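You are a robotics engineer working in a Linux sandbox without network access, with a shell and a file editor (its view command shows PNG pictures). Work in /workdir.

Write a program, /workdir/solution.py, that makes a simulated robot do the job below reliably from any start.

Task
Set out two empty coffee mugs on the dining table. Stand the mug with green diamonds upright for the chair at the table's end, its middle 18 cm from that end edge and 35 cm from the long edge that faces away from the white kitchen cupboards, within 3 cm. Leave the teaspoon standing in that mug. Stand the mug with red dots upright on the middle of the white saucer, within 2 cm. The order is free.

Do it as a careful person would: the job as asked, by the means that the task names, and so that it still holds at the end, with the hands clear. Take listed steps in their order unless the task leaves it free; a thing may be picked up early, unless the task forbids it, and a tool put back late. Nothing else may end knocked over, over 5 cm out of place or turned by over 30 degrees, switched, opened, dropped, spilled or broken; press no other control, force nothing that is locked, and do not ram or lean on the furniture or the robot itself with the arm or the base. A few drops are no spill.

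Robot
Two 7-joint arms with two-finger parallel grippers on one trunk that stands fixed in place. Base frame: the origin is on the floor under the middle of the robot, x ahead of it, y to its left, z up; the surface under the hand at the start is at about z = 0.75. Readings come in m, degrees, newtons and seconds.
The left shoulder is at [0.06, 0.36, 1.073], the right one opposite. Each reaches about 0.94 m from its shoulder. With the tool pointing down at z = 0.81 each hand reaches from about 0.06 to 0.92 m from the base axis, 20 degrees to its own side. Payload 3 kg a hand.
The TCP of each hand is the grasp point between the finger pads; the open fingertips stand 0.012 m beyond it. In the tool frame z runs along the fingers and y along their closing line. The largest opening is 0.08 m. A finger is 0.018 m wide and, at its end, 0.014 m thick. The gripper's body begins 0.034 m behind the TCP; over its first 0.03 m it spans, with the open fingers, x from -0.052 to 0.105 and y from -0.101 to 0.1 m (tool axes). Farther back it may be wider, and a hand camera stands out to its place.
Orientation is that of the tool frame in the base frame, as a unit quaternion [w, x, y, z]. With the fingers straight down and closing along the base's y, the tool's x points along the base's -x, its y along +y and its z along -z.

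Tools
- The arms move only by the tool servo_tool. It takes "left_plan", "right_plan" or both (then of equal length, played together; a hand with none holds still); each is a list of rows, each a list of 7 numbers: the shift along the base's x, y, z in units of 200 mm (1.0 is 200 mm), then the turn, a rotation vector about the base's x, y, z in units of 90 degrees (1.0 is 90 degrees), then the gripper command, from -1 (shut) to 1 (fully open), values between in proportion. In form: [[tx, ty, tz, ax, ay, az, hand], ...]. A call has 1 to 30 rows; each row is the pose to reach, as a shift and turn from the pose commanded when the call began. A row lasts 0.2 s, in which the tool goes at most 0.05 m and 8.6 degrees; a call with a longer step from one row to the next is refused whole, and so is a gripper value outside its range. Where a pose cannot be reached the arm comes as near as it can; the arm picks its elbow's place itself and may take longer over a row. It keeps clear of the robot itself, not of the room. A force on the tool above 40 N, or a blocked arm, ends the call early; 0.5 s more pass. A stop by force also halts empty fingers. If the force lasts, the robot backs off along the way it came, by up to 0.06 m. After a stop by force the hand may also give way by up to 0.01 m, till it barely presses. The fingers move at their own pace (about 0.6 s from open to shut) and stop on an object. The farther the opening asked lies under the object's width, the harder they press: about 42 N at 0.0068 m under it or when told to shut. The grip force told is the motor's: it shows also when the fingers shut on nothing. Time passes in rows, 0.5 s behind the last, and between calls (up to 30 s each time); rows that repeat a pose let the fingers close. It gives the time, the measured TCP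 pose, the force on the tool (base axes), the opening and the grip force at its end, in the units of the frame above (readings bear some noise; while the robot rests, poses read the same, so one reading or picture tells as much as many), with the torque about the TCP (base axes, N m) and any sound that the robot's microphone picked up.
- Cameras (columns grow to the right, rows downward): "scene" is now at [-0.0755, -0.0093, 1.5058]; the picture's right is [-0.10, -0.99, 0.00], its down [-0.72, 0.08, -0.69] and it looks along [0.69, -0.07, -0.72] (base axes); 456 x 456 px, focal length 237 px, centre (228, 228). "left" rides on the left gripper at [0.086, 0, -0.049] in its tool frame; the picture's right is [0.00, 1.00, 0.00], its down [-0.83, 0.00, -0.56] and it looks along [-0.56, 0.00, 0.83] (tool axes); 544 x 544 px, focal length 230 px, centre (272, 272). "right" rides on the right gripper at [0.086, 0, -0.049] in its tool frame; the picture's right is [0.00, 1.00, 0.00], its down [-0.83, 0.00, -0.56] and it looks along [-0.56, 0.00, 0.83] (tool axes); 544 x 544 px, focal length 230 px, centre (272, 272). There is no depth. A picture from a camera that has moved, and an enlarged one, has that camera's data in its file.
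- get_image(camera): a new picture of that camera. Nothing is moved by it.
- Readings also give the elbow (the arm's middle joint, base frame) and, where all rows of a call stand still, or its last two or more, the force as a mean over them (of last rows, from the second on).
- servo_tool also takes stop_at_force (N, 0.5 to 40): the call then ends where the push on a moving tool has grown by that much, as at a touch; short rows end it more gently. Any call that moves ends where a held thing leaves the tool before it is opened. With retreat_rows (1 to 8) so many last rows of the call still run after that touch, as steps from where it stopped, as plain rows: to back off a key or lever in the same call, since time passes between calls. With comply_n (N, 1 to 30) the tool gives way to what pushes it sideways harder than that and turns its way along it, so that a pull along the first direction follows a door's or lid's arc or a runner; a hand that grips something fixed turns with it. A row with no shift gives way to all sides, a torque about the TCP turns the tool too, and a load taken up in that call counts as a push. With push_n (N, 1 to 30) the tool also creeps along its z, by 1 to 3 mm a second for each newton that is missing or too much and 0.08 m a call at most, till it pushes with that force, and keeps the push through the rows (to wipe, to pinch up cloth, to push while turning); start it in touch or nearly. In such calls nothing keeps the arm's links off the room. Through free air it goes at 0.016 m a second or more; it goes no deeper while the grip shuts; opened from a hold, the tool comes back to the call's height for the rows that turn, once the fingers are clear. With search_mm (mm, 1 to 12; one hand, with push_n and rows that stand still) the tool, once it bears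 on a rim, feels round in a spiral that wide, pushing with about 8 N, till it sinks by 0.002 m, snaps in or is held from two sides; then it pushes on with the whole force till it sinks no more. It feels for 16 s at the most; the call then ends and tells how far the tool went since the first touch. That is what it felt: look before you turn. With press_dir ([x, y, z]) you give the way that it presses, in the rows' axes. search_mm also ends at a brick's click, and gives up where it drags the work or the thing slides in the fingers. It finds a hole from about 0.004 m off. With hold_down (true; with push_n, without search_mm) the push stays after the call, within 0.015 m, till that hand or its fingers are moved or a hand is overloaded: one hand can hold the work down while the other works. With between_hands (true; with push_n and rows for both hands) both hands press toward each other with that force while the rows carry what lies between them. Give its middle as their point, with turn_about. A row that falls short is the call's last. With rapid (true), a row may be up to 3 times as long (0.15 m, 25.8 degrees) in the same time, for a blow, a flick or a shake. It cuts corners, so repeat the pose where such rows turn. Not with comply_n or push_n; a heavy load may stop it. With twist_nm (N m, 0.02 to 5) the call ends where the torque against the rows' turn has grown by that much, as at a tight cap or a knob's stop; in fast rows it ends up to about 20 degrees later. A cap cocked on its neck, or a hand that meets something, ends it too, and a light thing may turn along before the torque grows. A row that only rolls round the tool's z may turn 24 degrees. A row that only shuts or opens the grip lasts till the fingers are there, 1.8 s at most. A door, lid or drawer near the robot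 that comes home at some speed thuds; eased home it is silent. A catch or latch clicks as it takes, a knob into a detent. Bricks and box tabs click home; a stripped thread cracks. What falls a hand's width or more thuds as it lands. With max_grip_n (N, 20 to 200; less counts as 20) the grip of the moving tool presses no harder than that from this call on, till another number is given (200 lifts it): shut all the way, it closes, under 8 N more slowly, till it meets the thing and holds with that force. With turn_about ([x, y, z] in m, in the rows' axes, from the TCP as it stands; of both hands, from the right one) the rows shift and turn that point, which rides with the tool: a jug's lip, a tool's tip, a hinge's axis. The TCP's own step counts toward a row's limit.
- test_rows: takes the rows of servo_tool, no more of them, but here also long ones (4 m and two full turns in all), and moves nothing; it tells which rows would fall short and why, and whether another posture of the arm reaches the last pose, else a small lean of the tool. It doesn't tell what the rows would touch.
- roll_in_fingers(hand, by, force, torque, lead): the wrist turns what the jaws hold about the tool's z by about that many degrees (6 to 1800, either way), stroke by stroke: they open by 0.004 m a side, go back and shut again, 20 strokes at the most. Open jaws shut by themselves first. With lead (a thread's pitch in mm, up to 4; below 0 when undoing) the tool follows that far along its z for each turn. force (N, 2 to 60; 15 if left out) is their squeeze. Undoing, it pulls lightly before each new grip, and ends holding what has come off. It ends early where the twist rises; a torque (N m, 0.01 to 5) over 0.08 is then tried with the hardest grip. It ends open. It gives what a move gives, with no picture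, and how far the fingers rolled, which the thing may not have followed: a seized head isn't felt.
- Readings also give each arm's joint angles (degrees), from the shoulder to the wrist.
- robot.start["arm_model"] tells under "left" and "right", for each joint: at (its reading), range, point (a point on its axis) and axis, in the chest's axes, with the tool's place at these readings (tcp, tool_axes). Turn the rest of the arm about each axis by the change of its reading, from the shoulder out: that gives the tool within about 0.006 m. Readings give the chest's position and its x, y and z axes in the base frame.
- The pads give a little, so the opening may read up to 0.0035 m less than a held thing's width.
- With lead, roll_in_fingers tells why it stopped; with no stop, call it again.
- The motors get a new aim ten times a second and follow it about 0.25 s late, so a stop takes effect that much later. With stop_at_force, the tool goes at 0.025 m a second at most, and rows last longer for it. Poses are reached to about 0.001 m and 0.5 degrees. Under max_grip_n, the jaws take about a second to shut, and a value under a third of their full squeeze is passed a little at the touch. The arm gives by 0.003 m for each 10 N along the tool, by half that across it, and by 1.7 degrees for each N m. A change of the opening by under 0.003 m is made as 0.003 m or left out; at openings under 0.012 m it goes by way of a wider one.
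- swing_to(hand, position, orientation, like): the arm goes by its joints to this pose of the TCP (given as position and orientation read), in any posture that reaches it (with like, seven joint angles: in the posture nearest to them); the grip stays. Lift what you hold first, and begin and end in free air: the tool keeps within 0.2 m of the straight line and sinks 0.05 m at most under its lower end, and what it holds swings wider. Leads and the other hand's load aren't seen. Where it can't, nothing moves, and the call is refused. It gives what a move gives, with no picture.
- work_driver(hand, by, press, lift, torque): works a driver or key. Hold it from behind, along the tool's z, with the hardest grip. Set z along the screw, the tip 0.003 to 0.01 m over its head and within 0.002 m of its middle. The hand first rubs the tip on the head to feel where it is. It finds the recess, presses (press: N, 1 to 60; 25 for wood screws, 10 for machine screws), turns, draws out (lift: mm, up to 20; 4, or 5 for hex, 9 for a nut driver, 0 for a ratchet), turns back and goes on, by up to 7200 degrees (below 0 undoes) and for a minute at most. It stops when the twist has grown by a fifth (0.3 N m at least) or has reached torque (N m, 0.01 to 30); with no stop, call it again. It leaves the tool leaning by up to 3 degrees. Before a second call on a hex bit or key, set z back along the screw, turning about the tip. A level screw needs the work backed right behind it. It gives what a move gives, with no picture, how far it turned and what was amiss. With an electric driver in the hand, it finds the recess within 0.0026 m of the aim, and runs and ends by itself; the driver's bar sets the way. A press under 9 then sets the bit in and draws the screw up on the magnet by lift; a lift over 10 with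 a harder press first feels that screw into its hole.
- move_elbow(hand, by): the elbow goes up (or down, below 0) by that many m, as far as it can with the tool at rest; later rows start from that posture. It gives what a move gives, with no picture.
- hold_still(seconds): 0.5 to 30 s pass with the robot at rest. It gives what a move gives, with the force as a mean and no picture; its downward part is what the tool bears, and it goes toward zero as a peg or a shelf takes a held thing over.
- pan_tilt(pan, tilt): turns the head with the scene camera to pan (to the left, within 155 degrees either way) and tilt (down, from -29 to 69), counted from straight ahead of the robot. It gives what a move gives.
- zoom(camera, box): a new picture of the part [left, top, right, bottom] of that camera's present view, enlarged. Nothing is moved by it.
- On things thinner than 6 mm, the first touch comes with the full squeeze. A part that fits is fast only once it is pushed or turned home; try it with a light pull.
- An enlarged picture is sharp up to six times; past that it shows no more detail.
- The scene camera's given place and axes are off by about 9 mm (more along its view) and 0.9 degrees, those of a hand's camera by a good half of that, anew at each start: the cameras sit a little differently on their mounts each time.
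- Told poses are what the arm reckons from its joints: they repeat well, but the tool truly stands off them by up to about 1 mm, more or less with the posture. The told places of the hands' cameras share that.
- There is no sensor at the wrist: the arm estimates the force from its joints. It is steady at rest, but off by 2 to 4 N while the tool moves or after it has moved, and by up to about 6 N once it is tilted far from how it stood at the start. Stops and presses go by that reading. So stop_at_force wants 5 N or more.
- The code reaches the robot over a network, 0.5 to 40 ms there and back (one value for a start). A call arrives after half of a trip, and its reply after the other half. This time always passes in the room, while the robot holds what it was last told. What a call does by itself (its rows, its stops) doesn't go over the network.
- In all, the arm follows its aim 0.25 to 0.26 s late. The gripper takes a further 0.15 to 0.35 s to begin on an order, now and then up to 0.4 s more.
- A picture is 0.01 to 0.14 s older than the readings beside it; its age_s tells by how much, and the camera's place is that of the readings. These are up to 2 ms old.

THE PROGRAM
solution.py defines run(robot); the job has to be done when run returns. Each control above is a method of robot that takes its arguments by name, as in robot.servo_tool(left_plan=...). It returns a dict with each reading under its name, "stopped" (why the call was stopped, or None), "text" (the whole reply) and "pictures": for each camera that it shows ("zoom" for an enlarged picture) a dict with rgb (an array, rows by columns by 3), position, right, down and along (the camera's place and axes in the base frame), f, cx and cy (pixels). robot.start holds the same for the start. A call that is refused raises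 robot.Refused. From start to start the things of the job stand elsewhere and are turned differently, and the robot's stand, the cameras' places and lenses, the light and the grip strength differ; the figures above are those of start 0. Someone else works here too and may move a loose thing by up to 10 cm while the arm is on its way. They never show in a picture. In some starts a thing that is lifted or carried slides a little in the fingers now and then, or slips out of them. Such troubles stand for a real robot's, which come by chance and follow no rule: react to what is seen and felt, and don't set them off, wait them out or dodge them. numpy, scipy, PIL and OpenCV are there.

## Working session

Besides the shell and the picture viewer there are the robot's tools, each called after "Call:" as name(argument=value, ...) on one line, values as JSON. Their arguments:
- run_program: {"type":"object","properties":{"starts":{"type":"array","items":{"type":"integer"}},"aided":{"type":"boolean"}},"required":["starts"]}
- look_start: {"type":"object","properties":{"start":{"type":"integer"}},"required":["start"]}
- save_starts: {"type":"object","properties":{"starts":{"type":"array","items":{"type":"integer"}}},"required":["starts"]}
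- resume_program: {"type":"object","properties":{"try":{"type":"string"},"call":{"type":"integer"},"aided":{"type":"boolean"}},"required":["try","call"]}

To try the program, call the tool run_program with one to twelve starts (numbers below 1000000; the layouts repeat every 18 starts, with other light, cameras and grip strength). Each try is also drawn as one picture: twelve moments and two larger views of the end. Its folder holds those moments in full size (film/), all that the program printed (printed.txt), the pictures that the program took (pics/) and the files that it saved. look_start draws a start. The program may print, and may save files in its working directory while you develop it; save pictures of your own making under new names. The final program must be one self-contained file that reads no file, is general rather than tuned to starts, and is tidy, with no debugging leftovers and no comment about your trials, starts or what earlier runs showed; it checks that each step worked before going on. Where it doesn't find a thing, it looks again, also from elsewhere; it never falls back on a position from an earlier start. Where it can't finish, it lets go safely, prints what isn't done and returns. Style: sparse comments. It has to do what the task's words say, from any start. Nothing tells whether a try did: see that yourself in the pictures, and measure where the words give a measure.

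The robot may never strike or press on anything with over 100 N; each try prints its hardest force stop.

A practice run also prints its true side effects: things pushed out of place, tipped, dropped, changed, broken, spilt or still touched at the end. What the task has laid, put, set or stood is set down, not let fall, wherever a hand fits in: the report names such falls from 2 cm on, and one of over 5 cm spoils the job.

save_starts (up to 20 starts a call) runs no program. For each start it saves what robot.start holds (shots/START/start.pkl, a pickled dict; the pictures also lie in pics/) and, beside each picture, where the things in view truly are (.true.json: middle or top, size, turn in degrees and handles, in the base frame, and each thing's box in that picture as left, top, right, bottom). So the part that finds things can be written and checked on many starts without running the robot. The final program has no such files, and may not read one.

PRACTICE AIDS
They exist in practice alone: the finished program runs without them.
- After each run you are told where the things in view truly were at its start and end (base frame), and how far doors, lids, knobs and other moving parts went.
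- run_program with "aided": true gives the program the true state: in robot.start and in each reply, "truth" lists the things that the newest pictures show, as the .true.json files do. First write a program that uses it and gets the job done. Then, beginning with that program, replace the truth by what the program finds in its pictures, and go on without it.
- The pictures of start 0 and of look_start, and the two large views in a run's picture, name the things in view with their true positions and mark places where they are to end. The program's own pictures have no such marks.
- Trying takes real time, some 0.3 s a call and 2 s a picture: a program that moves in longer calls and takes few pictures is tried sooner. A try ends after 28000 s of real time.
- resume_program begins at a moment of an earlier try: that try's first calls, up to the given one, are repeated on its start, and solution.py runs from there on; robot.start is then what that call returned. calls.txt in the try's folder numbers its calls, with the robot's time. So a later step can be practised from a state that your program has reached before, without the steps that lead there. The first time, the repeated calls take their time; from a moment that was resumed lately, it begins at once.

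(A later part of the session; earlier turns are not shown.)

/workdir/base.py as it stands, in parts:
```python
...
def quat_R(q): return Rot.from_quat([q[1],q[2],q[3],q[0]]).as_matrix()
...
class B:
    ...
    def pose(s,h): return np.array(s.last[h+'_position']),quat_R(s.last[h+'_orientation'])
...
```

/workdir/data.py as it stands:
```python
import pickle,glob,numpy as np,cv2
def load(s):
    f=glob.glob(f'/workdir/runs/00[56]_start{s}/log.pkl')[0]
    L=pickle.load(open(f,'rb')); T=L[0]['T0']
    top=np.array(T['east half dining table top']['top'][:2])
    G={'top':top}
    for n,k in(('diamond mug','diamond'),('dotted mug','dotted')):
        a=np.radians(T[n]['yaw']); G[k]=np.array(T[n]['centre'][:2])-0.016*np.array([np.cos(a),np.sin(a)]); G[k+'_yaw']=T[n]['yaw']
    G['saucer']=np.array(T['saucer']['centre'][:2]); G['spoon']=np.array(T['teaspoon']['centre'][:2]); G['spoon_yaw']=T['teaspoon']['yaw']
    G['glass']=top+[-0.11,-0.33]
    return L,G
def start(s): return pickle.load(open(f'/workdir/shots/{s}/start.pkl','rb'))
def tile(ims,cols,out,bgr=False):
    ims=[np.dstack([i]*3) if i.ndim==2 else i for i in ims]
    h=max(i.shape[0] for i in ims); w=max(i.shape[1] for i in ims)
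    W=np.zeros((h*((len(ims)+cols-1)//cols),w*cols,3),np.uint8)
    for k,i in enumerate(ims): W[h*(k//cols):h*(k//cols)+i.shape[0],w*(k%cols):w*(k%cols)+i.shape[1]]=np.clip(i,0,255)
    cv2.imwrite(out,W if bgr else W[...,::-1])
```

Call:
run_program(starts=[4,22,40], aided=true)

```text
start 4: the program ran to its end; ended at 31 s after 21 calls; force stops 0; side effects: teaspoon is still touched; picture: runs/008_start4/film.png
truly, at the start (base frame, m): diamond mug middle [0.544, -0.145, 0.794], turned 0.0 degrees; east half dining table top top [0.96, 0.3, 0.75], turned -90.0 degrees; teaspoon middle [0.745, -0.056, 0.757], turned 96.0 degrees; dotted mug middle [0.738, 0.131, 0.794], turned 90.0 degrees; saucer middle [0.535, 0.026, 0.761], turned 14.0 degrees; drinking glass middle [0.75, 0.45, 0.795], turned -90.0 degrees; kitchen scale tare button middle [0.814, 0.095, 0.769], slid to -0.0 (shut 0.0, open 0.002)
truly, at the end (base frame, m): diamond mug middle [0.544, -0.145, 0.794], turned 0.0 degrees; teaspoon middle [0.56, -0.101, 0.989], turned -180.0 degrees; dotted mug middle [0.738, 0.131, 0.794], turned 90.0 degrees; saucer middle [0.535, 0.026, 0.761], turned 14.0 degrees; drinking glass middle [0.85, -0.03, 0.795], turned -90.0 degrees; kitchen scale tare button middle [0.814, 0.095, 0.769], slid to -0.0 (shut 0.0, open 0.002); cardamom bun middle [0.939, -0.227, 0.775]
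truly, parts that move: kitchen scale tare button slides from 0 (shut) to 2 (open) mm: -0 at the start, -0 to -0 on the way, -0 at the end; candle lighter igniter slides from 0 (shut) to 3 (open) mm: -0 at the start, -0 to -0 on the way, -0 at the end; candle lighter gas slider slides from 0 (shut) to 12 (open) mm: 0 at the start, 0 to 0 on the way, 0 at the end; soda maker head slides from 0 (shut) to 52 (open) mm: 0.2 at the start, 0.2 to 0.2 on the way, 0.2 at the end
low  [0.7492, -0.0965, 0.777] 0.0283 0.1 [([0.745, -0.056, 0.757], 96.0, 0, [0.75, 0.764])]
touch  [0.7494, -0.0957, 0.7664] 0.0283 0.0 [([0.745, -0.056, 0.757], 96.0, 0, [0.75, 0.764])]
close  [0.7494, -0.0957, 0.7664] 0.0073 28.3 [([0.745, -0.056, 0.757], 96.0, 0, [0.75, 0.764])]
lift  [0.7494, -0.0959, 0.7693] 0.0073 28.0 [([0.745, -0.056, 0.76], 96.0, 0, [0.753, 0.767])]
lift  [0.7483, -0.0954, 0.7794] 0.0073 28.3 [([0.744, -0.056, 0.77], 96.0, 0, [0.763, 0.777])]
lift  [0.75, -0.0955, 0.7957] 0.0073 28.3 [([0.745, -0.056, 0.786], 96.0, 0, [0.779, 0.793])]
lift  [0.7488, -0.0963, 0.8241] 0.0073 27.6 [([0.744, -0.057, 0.815], 96.0, 0, [0.807, 0.822])]
lift  [0.7491, -0.0956, 0.866] 0.0073 28.4 [([0.745, -0.056, 0.857], 96.0, 0, [0.849, 0.864])]
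lift  [0.7495, -0.0955, 0.9244] 0.0073 27.7 [([0.745, -0.056, 0.915], 96.0, 0, [0.908, 0.922])]
m  [0.5997, -0.1, 0.9998] 0.0073 27.8 [([0.595, -0.061, 0.989], 96.0, 3, [0.978, 0.999])]
m  [0.6008, -0.1005, 1.0002] 0.0073 28.1 [([0.561, -0.101, 0.989], -180.0, 3, [0.979, 0.999])]
s  [0.6006, -0.1003, 1.0002] 0.0073 27.8 [([0.56, -0.101, 0.989], -180.0, 3, [0.979, 1.0])]

start 22: the program ran to its end; ended at 31 s after 21 calls; force stops 0; side effects: none; picture: runs/008_start22/film.png
truly, at the start (base frame, m): diamond mug middle [0.544, -0.145, 0.794], turned 0.0 degrees; east half dining table top top [0.96, 0.3, 0.75], turned -90.0 degrees; teaspoon middle [0.745, -0.056, 0.757], turned 96.0 degrees; dotted mug middle [0.738, 0.131, 0.794], turned 90.0 degrees; saucer middle [0.535, 0.027, 0.761], turned 14.0 degrees; kitchen scale tare button middle [0.814, 0.095, 0.769], slid to -0.0 (shut 0.0, open 0.002); drinking glass middle [0.75, 0.45, 0.795], turned -90.0 degrees; kitchen scale middle [0.9, 0.15, 0.759], turned -90.0 degrees; drinking glass middle [0.85, -0.03, 0.795], turned -90.0 degrees; spruce mug middle [0.902, 0.416, 0.794], turned -120.0 degrees
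truly, at the end (base frame, m): diamond mug middle [0.544, -0.145, 0.794], turned 0.0 degrees; teaspoon middle [0.713, -0.014, 0.757], turned 98.0 degrees; dotted mug middle [0.738, 0.131, 0.794], turned 90.0 degrees; saucer middle [0.535, 0.027, 0.761], turned 14.0 degrees; drinking glass middle [0.85, -0.03, 0.795], turned -90.0 degrees; kitchen scale tare button middle [0.814, 0.095, 0.769], slid to -0.0 (shut 0.0, open 0.002); cardamom bun middle [0.939, -0.227, 0.775]
truly, parts that move: kitchen scale tare button slides from 0 (shut) to 2 (open) mm: -0 at the start, -0 to -0 on the way, -0 at the end; soda maker head slides from 0 (shut) to 52 (open) mm: 0.2 at the start, 0.2 to 0.2 on the way, 0.2 at the end
low  [0.7492, -0.0968, 0.776] 0.0283 0.0 [([0.713, -0.014, 0.757], 98.0, 13, [0.747, 0.768])]
touch  [0.7493, -0.0958, 0.7659] 0.0283 0.2 [([0.713, -0.014, 0.757], 98.0, 13, [0.747, 0.768])]
close  [0.7492, -0.0958, 0.766] 0.0 30.2 [([0.713, -0.014, 0.757], 98.0, 13, [0.747, 0.768])]
lift  [0.7492, -0.0957, 0.7697] 0.0 30.4 [([0.713, -0.014, 0.757], 98.0, 13, [0.747, 0.768])]
lift  [0.7491, -0.0959, 0.7795] 0.0 30.5 [([0.713, -0.014, 0.757], 98.0, 13, [0.747, 0.768])]
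lift  [0.7492, -0.0959, 0.7955] 0.0 29.9 [([0.713, -0.014, 0.757], 98.0, 13, [0.747, 0.768])]
lift  [0.7487, -0.0958, 0.8253] 0.0 30.0 [([0.713, -0.014, 0.757], 98.0, 13, [0.747, 0.768])]
lift  [0.7496, -0.0959, 0.8646] 0.0 30.5 [([0.713, -0.014, 0.757], 98.0, 13, [0.747, 0.768])]
lift  [0.7493, -0.0951, 0.9248] 0.0 30.0 [([0.713, -0.014, 0.757], 98.0, 13, [0.747, 0.768])]
m  [0.5998, -0.1005, 0.9998] 0.0 30.6 [([0.713, -0.014, 0.757], 98.0, 13, [0.747, 0.768])]
m  [0.5998, -0.0999, 0.9999] 0.0 30.2 [([0.713, -0.014, 0.757], 98.0, 13, [0.747, 0.768])]
s  [0.6002, -0.0999, 1.0001] 0.0 30.2 [([0.713, -0.014, 0.757], 98.0, 13, [0.747, 0.768])]

start 40: the program ran to its end; ended at 31 s after 21 calls; force stops 0; side effects: teaspoon is still touched; picture: runs/008_start40/film.png
truly, at the start (base frame, m): diamond mug middle [0.544, -0.145, 0.794], turned 0.0 degrees; east half dining table top top [0.96, 0.3, 0.75], turned -90.0 degrees; teaspoon middle [0.745, -0.056, 0.757], turned 96.0 degrees; dotted mug middle [0.738, 0.131, 0.794], turned 90.0 degrees; saucer middle [0.535, 0.026, 0.761], turned 14.0 degrees; kitchen scale tare button middle [0.814, 0.095, 0.769], slid to -0.0 (shut 0.0, open 0.002); drinking glass middle [0.85, -0.03, 0.795], turned -90.0 degrees
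truly, at the end (base frame, m): diamond mug middle [0.544, -0.145, 0.794], turned 0.0 degrees; teaspoon middle [0.559, -0.101, 0.991], turned -180.0 degrees; dotted mug middle [0.738, 0.131, 0.794], turned 90.0 degrees; saucer middle [0.535, 0.026, 0.761], turned 14.0 degrees; drinking glass middle [0.85, -0.03, 0.795], turned -90.0 degrees; kitchen scale tare button middle [0.814, 0.095, 0.769], slid to -0.0 (shut 0.0, open 0.002); cardamom bun middle [0.939, -0.227, 0.775]
truly, parts that move: kitchen scale tare button slides from 0 (shut) to 2 (open) mm: -0 at the start, -0 to -0 on the way, -0 at the end; soda maker head slides from 0 (shut) to 52 (open) mm: 0.2 at the start, 0.2 to 0.2 on the way, 0.2 at the end
low  [0.7496, -0.0961, 0.7771] 0.0281 0.0 [([0.745, -0.056, 0.757], 96.0, 0, [0.75, 0.764])]
touch  [0.7488, -0.096, 0.7657] 0.0281 0.0 [([0.745, -0.056, 0.757], 96.0, 0, [0.75, 0.764])]
close  [0.7488, -0.096, 0.7657] 0.0074 29.3 [([0.745, -0.056, 0.757], 96.0, 1, [0.75, 0.765])]
lift  [0.7496, -0.096, 0.7698] 0.0074 29.1 [([0.746, -0.056, 0.761], 96.0, 1, [0.754, 0.769])]
lift  [0.7491, -0.0961, 0.7799] 0.0074 28.8 [([0.745, -0.056, 0.771], 96.0, 1, [0.764, 0.779])]
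lift  [0.7493, -0.095, 0.795] 0.0074 29.1 [([0.745, -0.055, 0.787], 96.0, 1, [0.779, 0.794])]
lift  [0.749, -0.0963, 0.8249] 0.0074 29.2 [([0.745, -0.056, 0.817], 96.0, 1, [0.809, 0.824])]
lift  [0.749, -0.0958, 0.8649] 0.0074 29.2 [([0.745, -0.056, 0.856], 96.0, 1, [0.849, 0.864])]
lift  [0.7492, -0.0956, 0.9248] 0.0074 29.0 [([0.745, -0.056, 0.916], 96.0, 1, [0.908, 0.924])]
m  [0.6005, -0.1001, 0.9996] 0.0074 29.0 [([0.596, -0.06, 0.991], 96.0, 1, [0.983, 0.999])]
m  [0.5995, -0.0992, 1.0002] 0.0074 29.1 [([0.559, -0.1, 0.992], -180.0, 1, [0.983, 1.0])]
s  [0.5995, -0.1003, 1.0004] 0.0074 28.8 [([0.559, -0.101, 0.991], -180.0, 2, [0.983, 1.0])]
```

```bash
cd /workdir; cat > /tmp/sv.py <<'E'
import pickle,numpy as np,cv2,sys
sys.path.insert(0,'/workdir')
from base import *
L=pickle.load(open('runs/008_start40/log.pkl','rb'))
def proj(p,X):
    d=X-p['position']; z=d@p['along']
    return np.stack([p['cx']+p['f']*(d@p['right'])/z,p['cy']+p['f']*(d@p['down'])/z],-1)
p=L[-1]
P=np.array(p['read']['right_position'])
s=6000
u=(np.arange(1100)-800)/s; v=-(np.arange(400)-200)/s
U,V=np.meshgrid(u,v)
X=P+U[...,None]*[1,0,0]+V[...,None]*[0,0,1]
q=proj(p,X).astype(np.float32)-0.5
im=cv2.remap(p['rgb'],q[...,0],q[...,1],cv2.INTER_CUBIC)[...,::-1].copy()
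for k in range(-15,16):
    x=int(800+k*60); y=int(200+k*60)
    im[::4,np.clip(x,0,1099)]=(0,255,0) if k else (0,0,255); im[np.clip(y,0,399),::4]=(0,255,0) if k else (0,0,255)
print(p['position'],P)
p=L[1]; P=np.array(p['read']['right_position']); a=np.radians(96); d=np.array([np.cos(a),np.sin(a),0]); n=np.array([-d[1],d[0],0])
X=np.array([0.745,-0.056,0.760])-(U[...,None]+0.04)*d+V[...,None]*n
q=proj(p,X).astype(np.float32)-0.5
im2=cv2.remap(p['rgb'],q[...,0],q[...,1],cv2.INTER_CUBIC)[...,::-1].copy()
for k in range(-15,16):
    x=int(800+k*60); y=int(200+k*60)
    im2[::4,np.clip(x,0,1099)]=(0,255,0) if k else (0,0,255); im2[np.clip(y,0,399),::4]=(0,255,0) if k else (0,0,255)
cv2.imwrite('/tmp/m.png',np.vstack([im,im2]))
E
python3 /tmp/sv.py
```

```text
[0.5504 0.2172 1.0322] [ 0.5993 -0.1001  1.0005]
```

View /tmp/m.png

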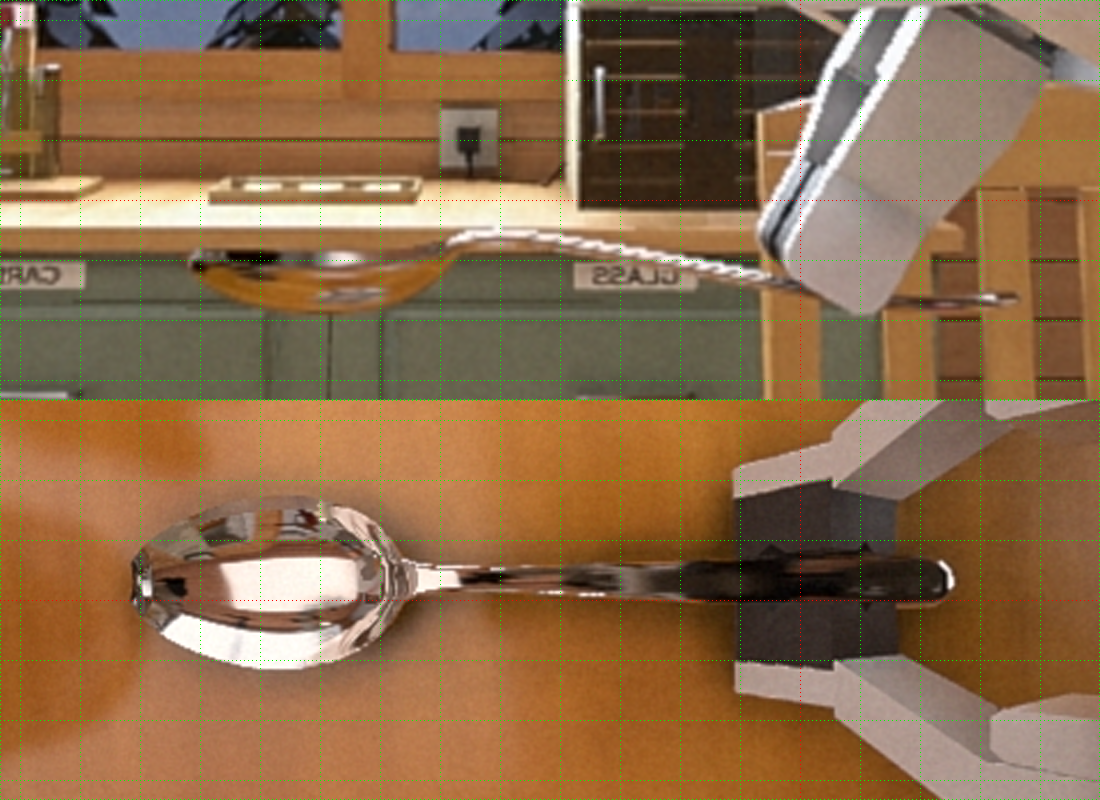

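```bash
cd /workdir; cat > /tmp/st.py <<'E'
import sys; sys.path.insert(0,'/workdir')
from data import *
np.set_printoptions(precision=2,suppress=True,linewidth=170)
def proj(p,X):
    d=X-p['position']; z=np.maximum(d@p['along'],1e-3)
    return np.stack([p['cx']+p['f']*(d@p['right'])/z,p['cy']+p['f']*(d@p['down'])/z],-1)
def samp(p,X):
    q=proj(p,X).astype(int); ok=(q[:,0]>0)&(q[:,0]<543)&(q[:,1]>0)&(q[:,1]<440); q=q[ok]
    f=cv2.GaussianBlur(p['rgb'].astype(np.float32),(0,0),1)+3
    c=f[q[:,1],q[:,0]]; return c[:,2]/c[:,0],c[:,1]/c[:,0],c[:,0]
rng=np.random.default_rng(0)
for s in range(0,18):
    L,G=load(s); row=[]
    Z=np.c_[rng.uniform(.5,.95,3000),rng.uniform(-.3,.4,3000),np.full(3000,.75)]
    for p in L[:6]:
        q,g,r=samp(p,Z); k=g>0.45; row.append(np.percentile(q[k],15))
    gl=np.c_[G['glass']+rng.uniform(-.012,.012,(200,2)),rng.uniform(.76,.82,200)]
    q,g,r=samp(L[2],gl)
    sa=np.c_[G['saucer']+rng.uniform(-.03,.03,(200,2)),np.full(200,.765)]
    w=[np.median(samp(L[k],sa),axis=1) for k in (2,3)]
    print(s,np.array(row),'glass',np.percentile(q,[5,50]),'white',w[0],w[1])
E
python3 /tmp/st.py 2>&1 | grep -v Warn
```

```text
0 [0.27 0.25 0.26 0.25 0.29 0.26] glass [0.57 0.87] white [  0.94   0.96 179.8 ] [  0.91   0.95 176.53]
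1 [0.27 0.25 0.27 0.26 0.3  0.26] glass [0.42 0.56] white [  0.93   0.96 234.45] [  0.9    0.95 217.2 ]
2 [0.25 0.25 0.25 0.26 0.27 0.26] glass [0.4  0.59] white [  0.88   0.96 194.43] [  0.9    0.96 225.83]
3 [0.25 0.24 0.24 0.25 0.28 0.25] glass [0.38 0.56] white [  0.85   0.91 197.33] [  0.89   0.94 233.98]
4 [0.24 0.24 0.23 0.23 0.25 0.24] glass [0.36 0.47] white [  0.83   0.88 170.68] [  0.86   0.92 159.18]
5 [0.25 0.25 0.25 0.26 0.29 0.27] glass [0.32 0.42] white [  0.86   0.93 244.83] [  0.9    0.94 255.14]
6 [0.24 0.22 0.24 0.23 0.28 0.24] glass [0.38 0.43] white [  0.91   0.97 167.05] [  0.87   0.96 182.25]
7 [0.25 0.26 0.24 0.26 0.27 0.27] glass [0.34 0.51] white [  0.89   0.92 205.01] [  0.93   0.96 193.66]
8 [0.26 0.23 0.25 0.23 0.29 0.23] glass [0.34 0.42] white [  0.88   0.91 196.18] [  0.83   0.89 150.46]
9 [0.25 0.23 0.24 0.24 0.27 0.24] glass [0.34 0.39] white [  0.9    0.96 216.18] [  0.87   0.94 204.45]
10 [0.26 0.24 0.25 0.24 0.28 0.25] glass [0.37 0.52] white [  0.88   0.93 218.91] [  0.89   0.94 187.2 ]
11 [0.28 0.25 0.29 0.27 0.32 0.25] glass [0.46 0.64] white [  1.     1.01 202.19] [  1.     1.   257.71]
12 [0.28 0.25 0.27 0.25 0.3  0.26] glass [0.38 0.54] white [  0.95   0.95 221.18] [  0.91   0.92 199.88]
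13 [0.25 0.25 0.24 0.26 0.28 0.27] glass [0.36 0.41] white [  0.86   0.92 197.36] [  0.93   0.97 195.02]
14 [0.26 0.24 0.25 0.24 0.28 0.25] glass [0.39 0.53] white [  0.91   0.94 204.13] [  0.89   0.94 206.01]
15 [0.28 0.23 0.27 0.23 0.3  0.24] glass [0.38 0.52] white [  0.94   0.96 188.32] [  0.84   0.91 174.23]
16 [0.27 0.23 0.27 0.23 0.29 0.24] glass [0.39 0.44] white [  0.92   0.98 196.28] [  0.87   0.95 176.25]
17 [0.26 0.23 0.25 0.23 0.29 0.23] glass [0.4  0.43] white [  0.89   0.94 222.75] [  0.84   0.9  192.24]
```

```bash
mkdir -p /workdir/src; cd /workdir; cat > src/a_head.py <<'E'
"""Sets out two mugs and a teaspoon on the dining table.

The hand cameras survey the table before every step; the next step follows from what they show.
A pose is [x, y, z, yaw, pitch, roll] in metres and degrees, with zero angles for fingers down.
"""
from dataclasses import dataclass, field, replace
from itertools import product

import cv2
import numpy as np
from scipy import ndimage
from scipy.optimize import least_squares
from scipy.spatial import cKDTree
from scipy.spatial.transform import Rotation

TABLE_Z = 0.75
FROM_END, FROM_SIDE = 0.18, 0.35
MUG_R, MUG_H, MUG_WALL, MUG_FLOOR, HANDLE_R = 0.040, 0.088, 0.005, 0.009, 0.072
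SAUCER_R, SAUCER_H = 0.070, 0.020
# The teaspoon from handle end to tip: place along it, half width, height when it lies.
SPOON = np.array([
    [-0.069, 0.0030, 0.002], [-0.047, 0.0037, 0.003], [-0.020, 0.0032, 0.007],
    [0.016, 0.0022, 0.013], [0.024, 0.0025, 0.012], [0.029, 0.0090, 0.010],
    [0.037, 0.0130, 0.009], [0.047, 0.0145, 0.009], [0.057, 0.0125, 0.009],
    [0.065, 0.0080, 0.009], [0.070, 0.0035, 0.009]])
FINGERS_DOWN = np.diag([-1.0, 1.0, -1.0])


class Setback(Exception):
    """A step did not work out; the table has to be surveyed again."""


def heading(degrees):
    a = np.radians(degrees)
    return np.stack([np.cos(a), np.sin(a), np.zeros_like(a)], -1)


def point(xy, height=0.0):
    return np.array([xy[0], xy[1], TABLE_Z + height])


def raised(height):
    return np.array([0.0, 0.0, height])


def distance(a, b):
    return float(np.linalg.norm(np.asarray(a)[:2] - np.asarray(b)[:2]))


def wrapped(degrees):
    return (degrees + 180.0) % 360.0 - 180.0


def lattice(*axes):
    return np.stack(np.meshgrid(*axes, indexing="ij"), -1).reshape(-1, len(axes))


def frame(yaw, pitch=0.0, roll=0.0):
    return Rotation.from_euler("ZXY", [yaw, roll, pitch], degrees=True).as_matrix()


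def tool_axes(pose):
    return frame(*pose[3:]) @ FINGERS_DOWN


def pose_of(position, axes, near_yaw):
    yaw, roll, pitch = Rotation.from_matrix(axes @ FINGERS_DOWN).as_euler("ZXY", degrees=True)
    return np.array([*position, near_yaw + wrapped(yaw - near_yaw), pitch, roll])


def lifted(pose, height):
    return pose + [0, 0, height, 0, 0, 0]


def placed(points, pose):
    return pose[:3] + points @ tool_axes(pose).T


E
cat > src/b_see.py <<'E'
# ---------------------------------------------------------------- seeing

@dataclass
class Mug:
    xy: np.ndarray
    handle: float
    foot: float = 0.0

    def points(self):
        wall = [MUG_R * heading(a) + raised(z)
                for a in range(0, 360, 12) for z in np.linspace(0, MUG_H, 10)]
        ear = [r * heading(self.handle) + raised(z)
               for r in np.linspace(0, HANDLE_R, 9) for z in np.linspace(0.02, 0.075, 7)]
        return point(self.xy, self.foot) + np.array(wall + ear)


@dataclass
class Spoon:
    xy: np.ndarray
    yaw: float

    def points(self):
        return point(self.xy) + spoon_outline(0.0) @ frame(self.yaw).T


def spoon_outline(margin, scale=1.0):
    """Points along both sides of the spoon, in its own frame."""
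    along = np.r_[np.linspace(-0.066, 0.02, 18), np.linspace(0.027, 0.068, 12)]
    half = np.interp(along, SPOON[:, 0], SPOON[:, 1]) * scale + margin
    height = np.interp(along, SPOON[:, 0], SPOON[:, 2])
    return np.vstack([np.c_[along, half, height], np.c_[along, -half, height]])


class View:
    """A hand camera's picture, with the colour measures that tell things from wood."""
    FINGER_ROW = 335

    def __init__(self, picture, pose):
        self.told = (np.array(picture["position"]),
                     np.stack([picture["right"], picture["down"], picture["along"]], 1))
        self.position, self.axes = self.told
        self.focal, self.centre = picture["f"], np.array([picture["cx"], picture["cy"]])
        self.pose = pose
        self.rgb = cv2.GaussianBlur(picture["rgb"].astype(np.float32), (0, 0), 0.7) + 3
        red, green, blue = np.moveaxis(self.rgb, 2, 0)
        self.blueness, self.greenness = blue / red, green / red
        self.light = np.log(red + green + blue)
        self.red = (self.greenness < 0.45) & (blue > 0.7 * green)
        self.green = (self.greenness > 1.12) & (green > 1.15 * blue)
        self.china = np.maximum(np.clip((self.blueness - 0.5) / 0.25, 0, 1), self.red | self.green)

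    def remount(self, mount):
        position, axes = self.told
        self.position = position + axes @ mount[:3]
        self.axes = axes @ Rotation.from_rotvec(mount[3:]).as_matrix()
        return self

    def project(self, points):
        local = (points - self.position) @ self.axes
        return self.focal * local[..., :2] / np.maximum(local[..., 2:], 1e-3) + self.centre

    def sample(self, image, points):
        """The image's values at these points; NaN outside the part clear of the fingers."""
        column, row = np.moveaxis(self.project(points) - 0.5, -1, 0)
        return ndimage.map_coordinates(image[:self.FINGER_ROW].astype(np.float32), [row, column],
                                       order=1, cval=np.nan)

    def plan_view(self, image, xs, ys, height, outside=0.0):
        """The image as it falls on a level grid."""
        basis = np.array([[0, xs[1] - xs[0], xs[0]], [ys[1] - ys[0], 0, ys[0]],
                          [0, 0, TABLE_Z + height]])
        basis[:, 2] -= self.position
        lens = np.array([[self.focal, 0, self.centre[0] - 0.5],
                         [0, self.focal, self.centre[1] - 0.5], [0, 0, 1]])
        mapping = lens @ self.axes.T @ basis
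        plan = cv2.warpPerspective(image.astype(np.float32), mapping, (len(ys), len(xs)),
                                   flags=cv2.INTER_LINEAR | cv2.WARP_INVERSE_MAP,
                                   borderValue=outside)
        depth = (mapping[2, 0] * np.arange(len(ys)) + mapping[2, 1] * np.arange(len(xs))[:, None]
                 + mapping[2, 2])
        return np.where(depth > 0.02, plan, outside)

    def wood(self):
        """Pixels that show bare wood, without even a glass in front of it."""
        blueness = cv2.GaussianBlur(self.blueness, (0, 0), 0.8)
        woody = (self.greenness > 0.5) & (self.greenness < 0.85)
        ahead = lattice(np.linspace(0.5, 0.95, 30), np.linspace(-0.3, 0.4, 40), [TABLE_Z])
        usual = np.nanpercentile(self.sample(np.where(woody, blueness, 1.0), ahead), 15)
        return woody & (blueness < min(usual, 0.28) + 0.055)

    def oddness(self, depth):
        """How much each pixel stands out from its surroundings, as mirror-like steel does."""
        size = int(0.03 * self.focal / depth) * 2 + 1
        around = cv2.medianBlur(np.clip(self.rgb, 0, 255).astype(np.uint8), size) + 1.0
        light = np.abs(self.light - np.log(around.sum(2))) / 0.45
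        tint = (self.blueness - around[..., 2] / around[..., 0]) / 0.25
        return np.clip(np.maximum(light, tint), 0, 1)


def mean_seen(values, least=0.3):
    """Mean over the last axis of what is in view; NaN where too little is."""
    seen = np.isfinite(values)
    mean = np.where(seen, values, 0).sum(-1) / np.maximum(seen.sum(-1), 1)
    return np.where(seen.mean(-1) >= least, mean, np.nan)


def over_views(scores):
    return np.nan_to_num(mean_seen(np.stack(scores, -1), 0.01))


def climb(score, guess, stages):
    """Coarse-to-fine grid search; a stage is (reach, step) with one value for each unknown."""
    best, value = np.array(guess, float), 0.0
    for stage, (reach, step) in enumerate(stages):
        trials = best + lattice(*[np.arange(-r, r + s / 2, s) for r, s in zip(reach, step)])
        values = score(trials, stage)
        best, value = trials[np.argmax(values)], float(values.max())
    return best, value


def peaks(score, xs, ys, count, apart):
    score = score.copy()
    for _ in range(count):
        i, j = np.unravel_index(np.argmax(score), score.shape)
        if score[i, j] <= 0:
            return
        yield (i, j), np.array([xs[i], ys[j]])
        score[np.hypot(xs[:, None] - xs[i], ys - ys[j]) < apart] = 0


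def camera_mount(views):
    """Shift and turn of a hand camera on its mount, from where the open finger pads show."""
    brightest = np.max([v.rgb.max(2) / np.median(v.rgb[:300].max(2)) for v in views], 0)
    dark = cv2.morphologyEx((brightest < 0.55).astype(np.uint8), cv2.MORPH_OPEN, np.ones((5, 5)))
    _, _, stats, middles = cv2.connectedComponentsWithStats(dark)
    middles = middles[(stats[:, 4] > 1000) & (stats[:, 4] < 4500)] + 0.5
    view = views[0].remount(np.zeros(6))
    pads = placed(np.array([[-0.0005, -0.045, 0.0035], [-0.0005, 0.045, 0.0035]]), view.pose)
    gaps = np.linalg.norm(view.project(pads)[:, None] - middles, axis=2)
    if not len(middles) or gaps.min(1).max() > 60:
        return None
    seen = middles[gaps.argmin(1)]
    spread = np.array([0.003, 0.003, 0.005, 0.007, 0.007, 0.007])

    def misfit(x):
        return np.r_[2 * (view.remount(x * spread).project(pads) - seen).ravel(), x]
    return least_squares(misfit, np.zeros(6)).x * spread


GRID_X, GRID_Y = np.arange(0.25, 1.15, 0.005), np.arange(-0.6, 0.65, 0.005)
LEVELS = np.arange(0.005, 0.33, 0.01)


def standing_space(views):
    """Voxels [x, y, level] through which no view sees wood and that stand on the table."""
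    woods = [v.wood() for v in views]
    solid = np.stack([
        np.max([v.plan_view(w, GRID_X, GRID_Y, z) for v, w in zip(views, woods)], 0) < 0.7
        for z in LEVELS], -1)
    solid = ndimage.binary_opening(solid, np.ones((2, 2, 1)))
    rooted = np.cumprod(solid, 2).astype(bool)
    return solid & ndimage.binary_dilation(rooted, np.ones((5, 5, 1)))


def disc(radius):
    span = np.arange(-20, 21) * 0.005
    return np.hypot(span[:, None], span) <= radius


def step_across(view, image, inner, outer):
    return view.sample(image, inner) - view.sample(image, outer)


RING_STAGES = [((0.016, 0.016), (0.002, 0.002)), ((0.003, 0.003), (0.0005, 0.0005))]


def fit_saucer(views, guess):
    ring = heading(np.arange(0.0, 360, 6))

    def score(trials, stage):
        gap = (0.005, 0.003)[stage]
        middle = np.c_[trials, np.full(len(trials), TABLE_Z + SAUCER_H)][:, None]
        return over_views([mean_seen(step_across(
            v, v.china, middle + (SAUCER_R - gap) * ring, middle + (SAUCER_R + gap) * ring))
            for v in views])
    return climb(score, guess, RING_STAGES)


def find_saucer(views):
    china = np.min([v.plan_view(v.china, GRID_X, GRID_Y, SAUCER_H, 1.0) for v in views], 0)
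    inner, outer = disc(0.064) & ~disc(0.045), disc(0.09) & ~disc(0.076)
    score = cv2.filter2D(china, -1, inner / inner.sum() - outer / outer.sum())
    fits = [fit_saucer(views, xy) for _, xy in peaks(score, GRID_X, GRID_Y, 3, 0.05)]
    xy, support = max(fits, key=lambda fit: fit[1], default=(None, 0))
    return xy if support > 0.45 else None


def fit_mug(views, guess, foot=0.0):
    """Fits rim and flanks of an upright mug; gives its axis and how well the edges agree."""
    ring = heading(np.arange(0.0, 360, 7.5))
    top = raised(MUG_H - 0.001)

    def score(trials, stage):
        base = np.c_[trials, np.full(len(trials), TABLE_Z + foot)][:, None]
        scores = []
        for v in views:
            away = point(guess, foot) + top - v.position
            gap = max((0.003, 0.0012)[stage], 1.5 * np.linalg.norm(away) / v.focal)
            bearing = np.degrees(np.arctan2(away[1], away[0]))
            graze = np.degrees(np.arccos(min(MUG_R / np.hypot(*away[:2]), 1.0)))
            far = ring[ring @ heading(bearing) >= -np.cos(np.radians(graze)) - 1e-6]
            flanks = heading(bearing + 180 + np.repeat([-graze, graze], 6))
            rise = np.tile(np.linspace(0.3, 0.9, 6), 2)[:, None] * top
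            out = np.vstack([far, flanks])
            edge = base + MUG_R * out + np.vstack([np.tile(top, (len(far), 1)), rise])
            outline = step_across(v, v.china, edge - gap * out, edge + gap * out)
            lip = base + top + (MUG_R - MUG_WALL + 0.001) * ring
            hollow = np.clip(step_across(v, v.light, lip + gap * ring, lip - gap * ring), -0.3, 0.3)
            scores.append(0.65 * mean_seen(outline) + 0.35 * mean_seen(hollow) / 0.3)
        return over_views(scores)
    return climb(score, guess, RING_STAGES)


def pattern_share(views, xys, colour):
    """How much of the wall of a mug at each of these places shows the colour, china else."""
    band = lattice(np.arange(0.0, 360, 10), np.linspace(0.02, 0.06, 5))
    out = heading(band[:, 0])
    wall = np.c_[xys, np.full(len(xys), TABLE_Z)][:, None] + MUG_R * out + band[:, 1:] * raised(1)
    tints, chinas = [], []
    for v in views:
        sight = v.position - wall
        facing = (sight * out).sum(2) > 0.25 * np.linalg.norm(sight, axis=2)
        tints.append(np.where(facing, v.sample(getattr(v, colour), wall), np.nan))
        chinas.append(np.where(facing, v.sample(v.china, wall), np.nan))
    tint, china = (np.nan_to_num(mean_seen(np.hstack(s), 0.02)) for s in (tints, chinas))
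    return np.clip(np.minimum(tint / 0.15, (0.7 - tint) / 0.2), 0, 1) * china ** 2


def handle_bearing(views, xy):
    bearings = np.arange(0.0, 360, 4)
    loop = np.array([[0.052, 0.071], [0.06, 0.069], [0.066, 0.062], [0.068, 0.052], [0.065, 0.04]])

    def china_at(turn):
        ear = point(xy) + heading(bearings + turn)[:, None] * loop[:, :1] + loop[:, 1:] * raised(1)
        return np.stack([v.sample(v.china, ear) for v in views], -1)
    everywhere = np.nan_to_num(china_at(0), nan=1.0).min(2).mean(1)
    contrast = china_at(0) - (china_at(-14) + china_at(14)) / 2
    score = everywhere + np.nan_to_num(mean_seen(contrast.reshape(len(bearings), -1), 0.05))
    return bearings[np.argmax(ndimage.gaussian_filter1d(score, 1, mode="wrap"))]


def find_mug(views, space, colour):
    cells = np.argwhere(ndimage.binary_erosion(space[..., 3:7].all(2), disc(0.025)))
    score = np.zeros(space.shape[:2])
    score[tuple(cells.T)] = pattern_share(views, np.c_[GRID_X[cells[:, 0]], GRID_Y[cells[:, 1]]],
                                          colour)
    best, most = None, 0.0
    for _, guess in peaks(score, GRID_X, GRID_Y, 6, 0.02):
        xy, support = fit_mug(views, guess)
        share = pattern_share(views, xy[None], colour)[0]
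        if support > 0.3 and share > 0.3 and support * share > most:
            best, most = xy, support * share
    return None if best is None else Mug(best, handle_bearing(views, best))


def spoon_support(view, oddness, origins, axes):
    """How well spoons in these frames match the picture."""
    def mean(shape):
        values = view.sample(oddness, origins[:, None] + shape @ axes.transpose(0, 2, 1))
        bowl = shape[:, 0] > 0.025
        return mean_seen(values[:, bowl], 0.6), mean_seen(values[:, ~bowl], 0.15)
    gap = 0.002 + 1.5 * np.linalg.norm(origins[0] - view.position) / view.focal
    ends = np.array([[0.07 + gap, 0, 0.009]] * 4 + [[-0.069 - gap, 0, 0.002]] * 3)
    inside = mean(np.vstack([spoon_outline(0, 0.3), spoon_outline(0, 0.85)]))
    outside = mean(np.vstack([spoon_outline(gap), ends]))
    return (inside[0] - outside[0] + inside[1] - outside[1]) / 2


def fit_spoon(views, guess):
    odd = [v.oddness(np.linalg.norm(point(guess.xy) - v.position)) for v in views]

    def score(trials, stage):
        origins = np.c_[trials[:, :2], np.full(len(trials), TABLE_Z)]
        axes = Rotation.from_euler("z", trials[:, 2:], degrees=True).as_matrix()
        return over_views([spoon_support(v, o, origins, axes) for v, o in zip(views, odd)])
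    best, support = climb(score, [*guess.xy, guess.yaw], [
        ((0.012, 0.012, 9), (0.002, 0.002, 3)), ((0.002, 0.002, 2.25), (0.0005, 0.0005, 0.75))])
    return Spoon(best[:2], best[2]), support


def find_spoon(views, table):
    cell = 0.002
    xs, ys = np.arange(0.28, 1.0, cell), np.arange(-0.55, 0.5, cell)
    plans = [v.plan_view(v.oddness(v.position[2] - TABLE_Z)[:v.FINGER_ROW], xs, ys, 0.008, np.nan)
             for v in views]
    odd = over_views(plans).astype(np.float32)
    yaws = np.arange(0.0, 360, 6)

    def response(shape, yaw):
        kernel = np.zeros((91, 91), np.float32)
        np.add.at(kernel, tuple(np.rint((shape @ frame(yaw).T)[:, :2] / cell + 45).astype(int).T), 1)
        return np.maximum(cv2.filter2D(odd, -1, kernel / len(shape)), 0)
    core, around = np.vstack([spoon_outline(0, 0), spoon_outline(0, 0.6)]), spoon_outline(0.009)
    bowl = core[:, 0] > 0.025
    scores = np.array([np.sqrt(response(core[bowl], a) * response(core[~bowl], a))
                       - response(around, a) for a in yaws])
    on_table = table.inset(lattice(xs, ys)).reshape(odd.shape) > 0
    fits = [fit_spoon(views, Spoon(xy, yaws[scores[:, i, j].argmax()]))
            for (i, j), xy in peaks(scores.max(0) * on_table, xs, ys, 4, 0.04)]
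    return max(fits, key=lambda fit: fit[1], default=(None, 0))


@dataclass
class Table:
    """The near long edge and the end edge, each as its offset along its inward normal."""
    yaw: float
    side: float
    end: float

    def inset(self, xy):
        local = np.asarray(xy)[..., :2] @ frame(self.yaw)[:2, :2]
        return np.minimum(local[..., 0] - self.side, local[..., 1] - self.end)

    def spot(self, from_side, from_end):
        return frame(self.yaw)[:2, :2] @ [self.side + from_side, self.end + from_end]


def edge_strength(views, lines, normal):
    """The colour step across each line, as the views agree on it at the table's height."""
    strengths = []
    for v in views:
        steps = [mean_seen(np.clip(step_across(v, image, lines + 0.004 * normal,
                                               lines - 0.004 * normal) / full, -1, 1), 0.4)
                 for image, full in ((v.blueness, 0.06), (v.greenness, 0.06), (v.light, 0.2))]
        strengths.append(np.sqrt(np.linalg.norm(steps, axis=0)))
    return np.nan_to_num(mean_seen(np.stack(strengths, -1), 1.5 / len(views))) ** 2


def find_table(views, things):
    """Finds the two edges as the strongest straight steps beyond the things on the table."""
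    def strongest(yaws, axis, offsets, span):
        found = []
        for yaw in yaws:
            normal, along = frame(yaw).T[[axis, 1 - axis]]
            lines = offsets[:, None, None] * normal + span[:, None] * along + raised(TABLE_Z)
            strength = edge_strength(views, lines, normal)
            found.append((strength.max(), yaw, offsets[strength.argmax()]))
        return max(found)
    low = np.min(things, 0)
    side_strength, yaw, side = strongest(np.arange(-12, 12.1, 0.5), 0,
                                         np.arange(0.2, low[0], 0.002), np.linspace(-0.2, 0.4, 60))
    end_strength, _, end = strongest([yaw], 1, np.arange(-0.7, low[1] - 0.03, 0.002),
                                     side + np.linspace(0.12, 0.45, 60))
    return Table(yaw, side, end), (side_strength, end_strength)


E
cat src/a_head.py src/b_see.py > see.py
cat > t_see.py <<'E'
import sys,time,warnings; from data import *; import see; from see import *; from base import quat_R
np.set_printoptions(precision=1,suppress=True,linewidth=200)
def views(L):
    V=[]
    for p in L:
        h=p['cam']
        if h=='scene': continue
        v=View(p,pose_of(p['read'][h+'_position'],quat_R(p['read'][h+'_orientation']),0)); v.h=h; v.tag=p['tag']; V.append(v)
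    for h in('left','right'):
        m=camera_mount([v for v in V[:6] if v.h==h]); assert m is not None
        for v in V:
            if v.h==h: v.remount(m)
    return V
if __name__=='__main__':
  o=[]
  for s in map(int,sys.argv[1:]):
    L,G=load(s); t=time.time(); V=views(L); S=V[:6]
    sp=standing_space(S); sa=find_saucer(S); out=[s]
    out+=['sau',(sa-G['saucer'])*1e3,round(fit_saucer(S,sa)[1],2)]
    M=[]
    for n,c,k in(('diamond','green',6),('dotted','red',7)):
        m=find_mug(S,sp,c); M.append(m.xy); xy,su=fit_mug([V[k]],m.xy)
        out+=[n[:3],(m.xy-G[n])*1e3,round(fit_mug(S,m.xy)[1],2),round(pattern_share(S,m.xy[None],c)[0],2),int(wrapped(m.handle-G[n+'_yaw'])),(xy-G[n])*1e3,round(su,2)]
    T,st=find_table(S,[sa]+M); out+=['tab',(T.spot(.35,.18)-G['top']-[-.21,-.52])*1e3,T.yaw,np.array(st)*10]
    q,su=find_spoon(S,T); q2,su2=fit_spoon([V[8]],q)
    out+=['sp',(q.xy-G['spoon'])*1e3,int(wrapped(q.yaw-G['spoon_yaw'])),round(su,2),(q2.xy-G['spoon'])*1e3,int(wrapped(q2.yaw-G['spoon_yaw'])),round(su2,2),round(time.time()-t)]
    print(*out)
    H=(sp*(LEVELS+.005)).max(2); im=cv2.applyColorMap(np.clip(H/0.2*255,0,255).astype(np.uint8),cv2.COLORMAP_JET); im[H==0]=0
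    g=G['glass']; cv2.circle(im,(int((g[1]+.6)/.005),int((g[0]-.25)/.005)),7,(255,255,255),1)
    o.append(cv2.resize(im[::-1,::-1],None,fx=1.5,fy=1.5,interpolation=cv2.INTER_NEAREST))
  tile(o,4,'/tmp/m.png',True)
E
python3 t_see.py $(seq 0 17)
```

```text
Traceback (most recent call last):
  File "/workdir/t_see.py", line 22, in <module>
    m=find_mug(S,sp,c); M.append(m.xy); xy,su=fit_mug([V[k]],m.xy)
                                 ^^^^
AttributeError: 'NoneType' object has no attribute 'xy'
```

View /tmp/m.png

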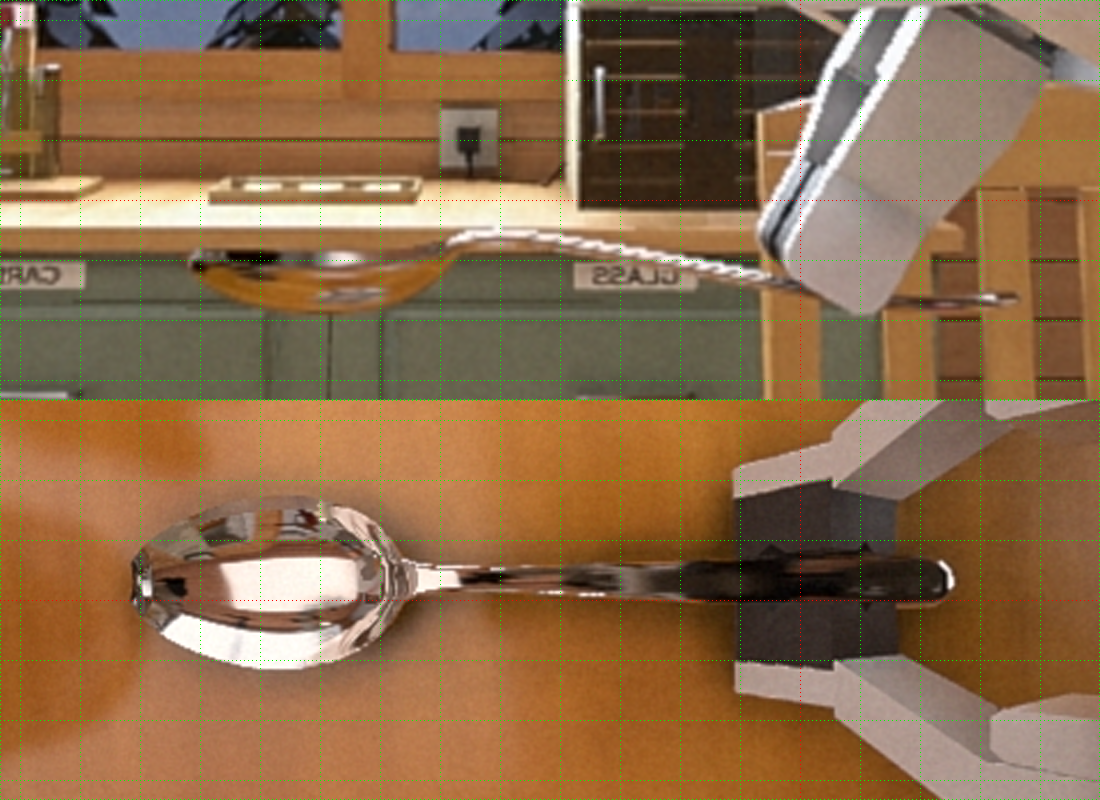

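```bash
cd /workdir; cat > /tmp/d.py <<'E'
import sys; sys.path.insert(0,'/workdir')
from t_see import *
np.set_printoptions(precision=2)
L,G=load(0); V=views(L); S=V[:6]; sp=standing_space(S)
for n,c in(('diamond','green'),('dotted','red')):
    i,j=int((G[n][0]-.25)/.005),int((G[n][1]+.6)/.005); print(sp[i,j,:12].astype(int),pattern_share(S,G[n][None],c),fit_mug(S,G[n]),[round(fit_mug([v],G[n])[1],2) for v in V])
o=[]
for v in (S[0],S[2],S[3]):
    a=v.rgb.copy(); a[v.red]=(255,0,0); a[v.green]=(0,255,0); a[v.wood()]*=0.4; o.append(a)
tile(o,3,'/tmp/m.png')
E
python3 /tmp/d.py
```

```text
[1 1 1 1 1 1 1 1 1 1 1 1] [0.45] (array([ 0.57, -0.19]), 0.8405036943498919) [0.85, 0.0, 0.93, 0.0, 0.87, 0.0, 0.88, 0.0, 0.0]
[1 1 1 1 1 1 1 1 1 1 1 1] [0.23] (array([0.67, 0.19]), 0.8093839914464964) [0.0, 0.87, 0.87, 0.9, 0.0, 0.87, 0.0, 0.79, 0.13]
```

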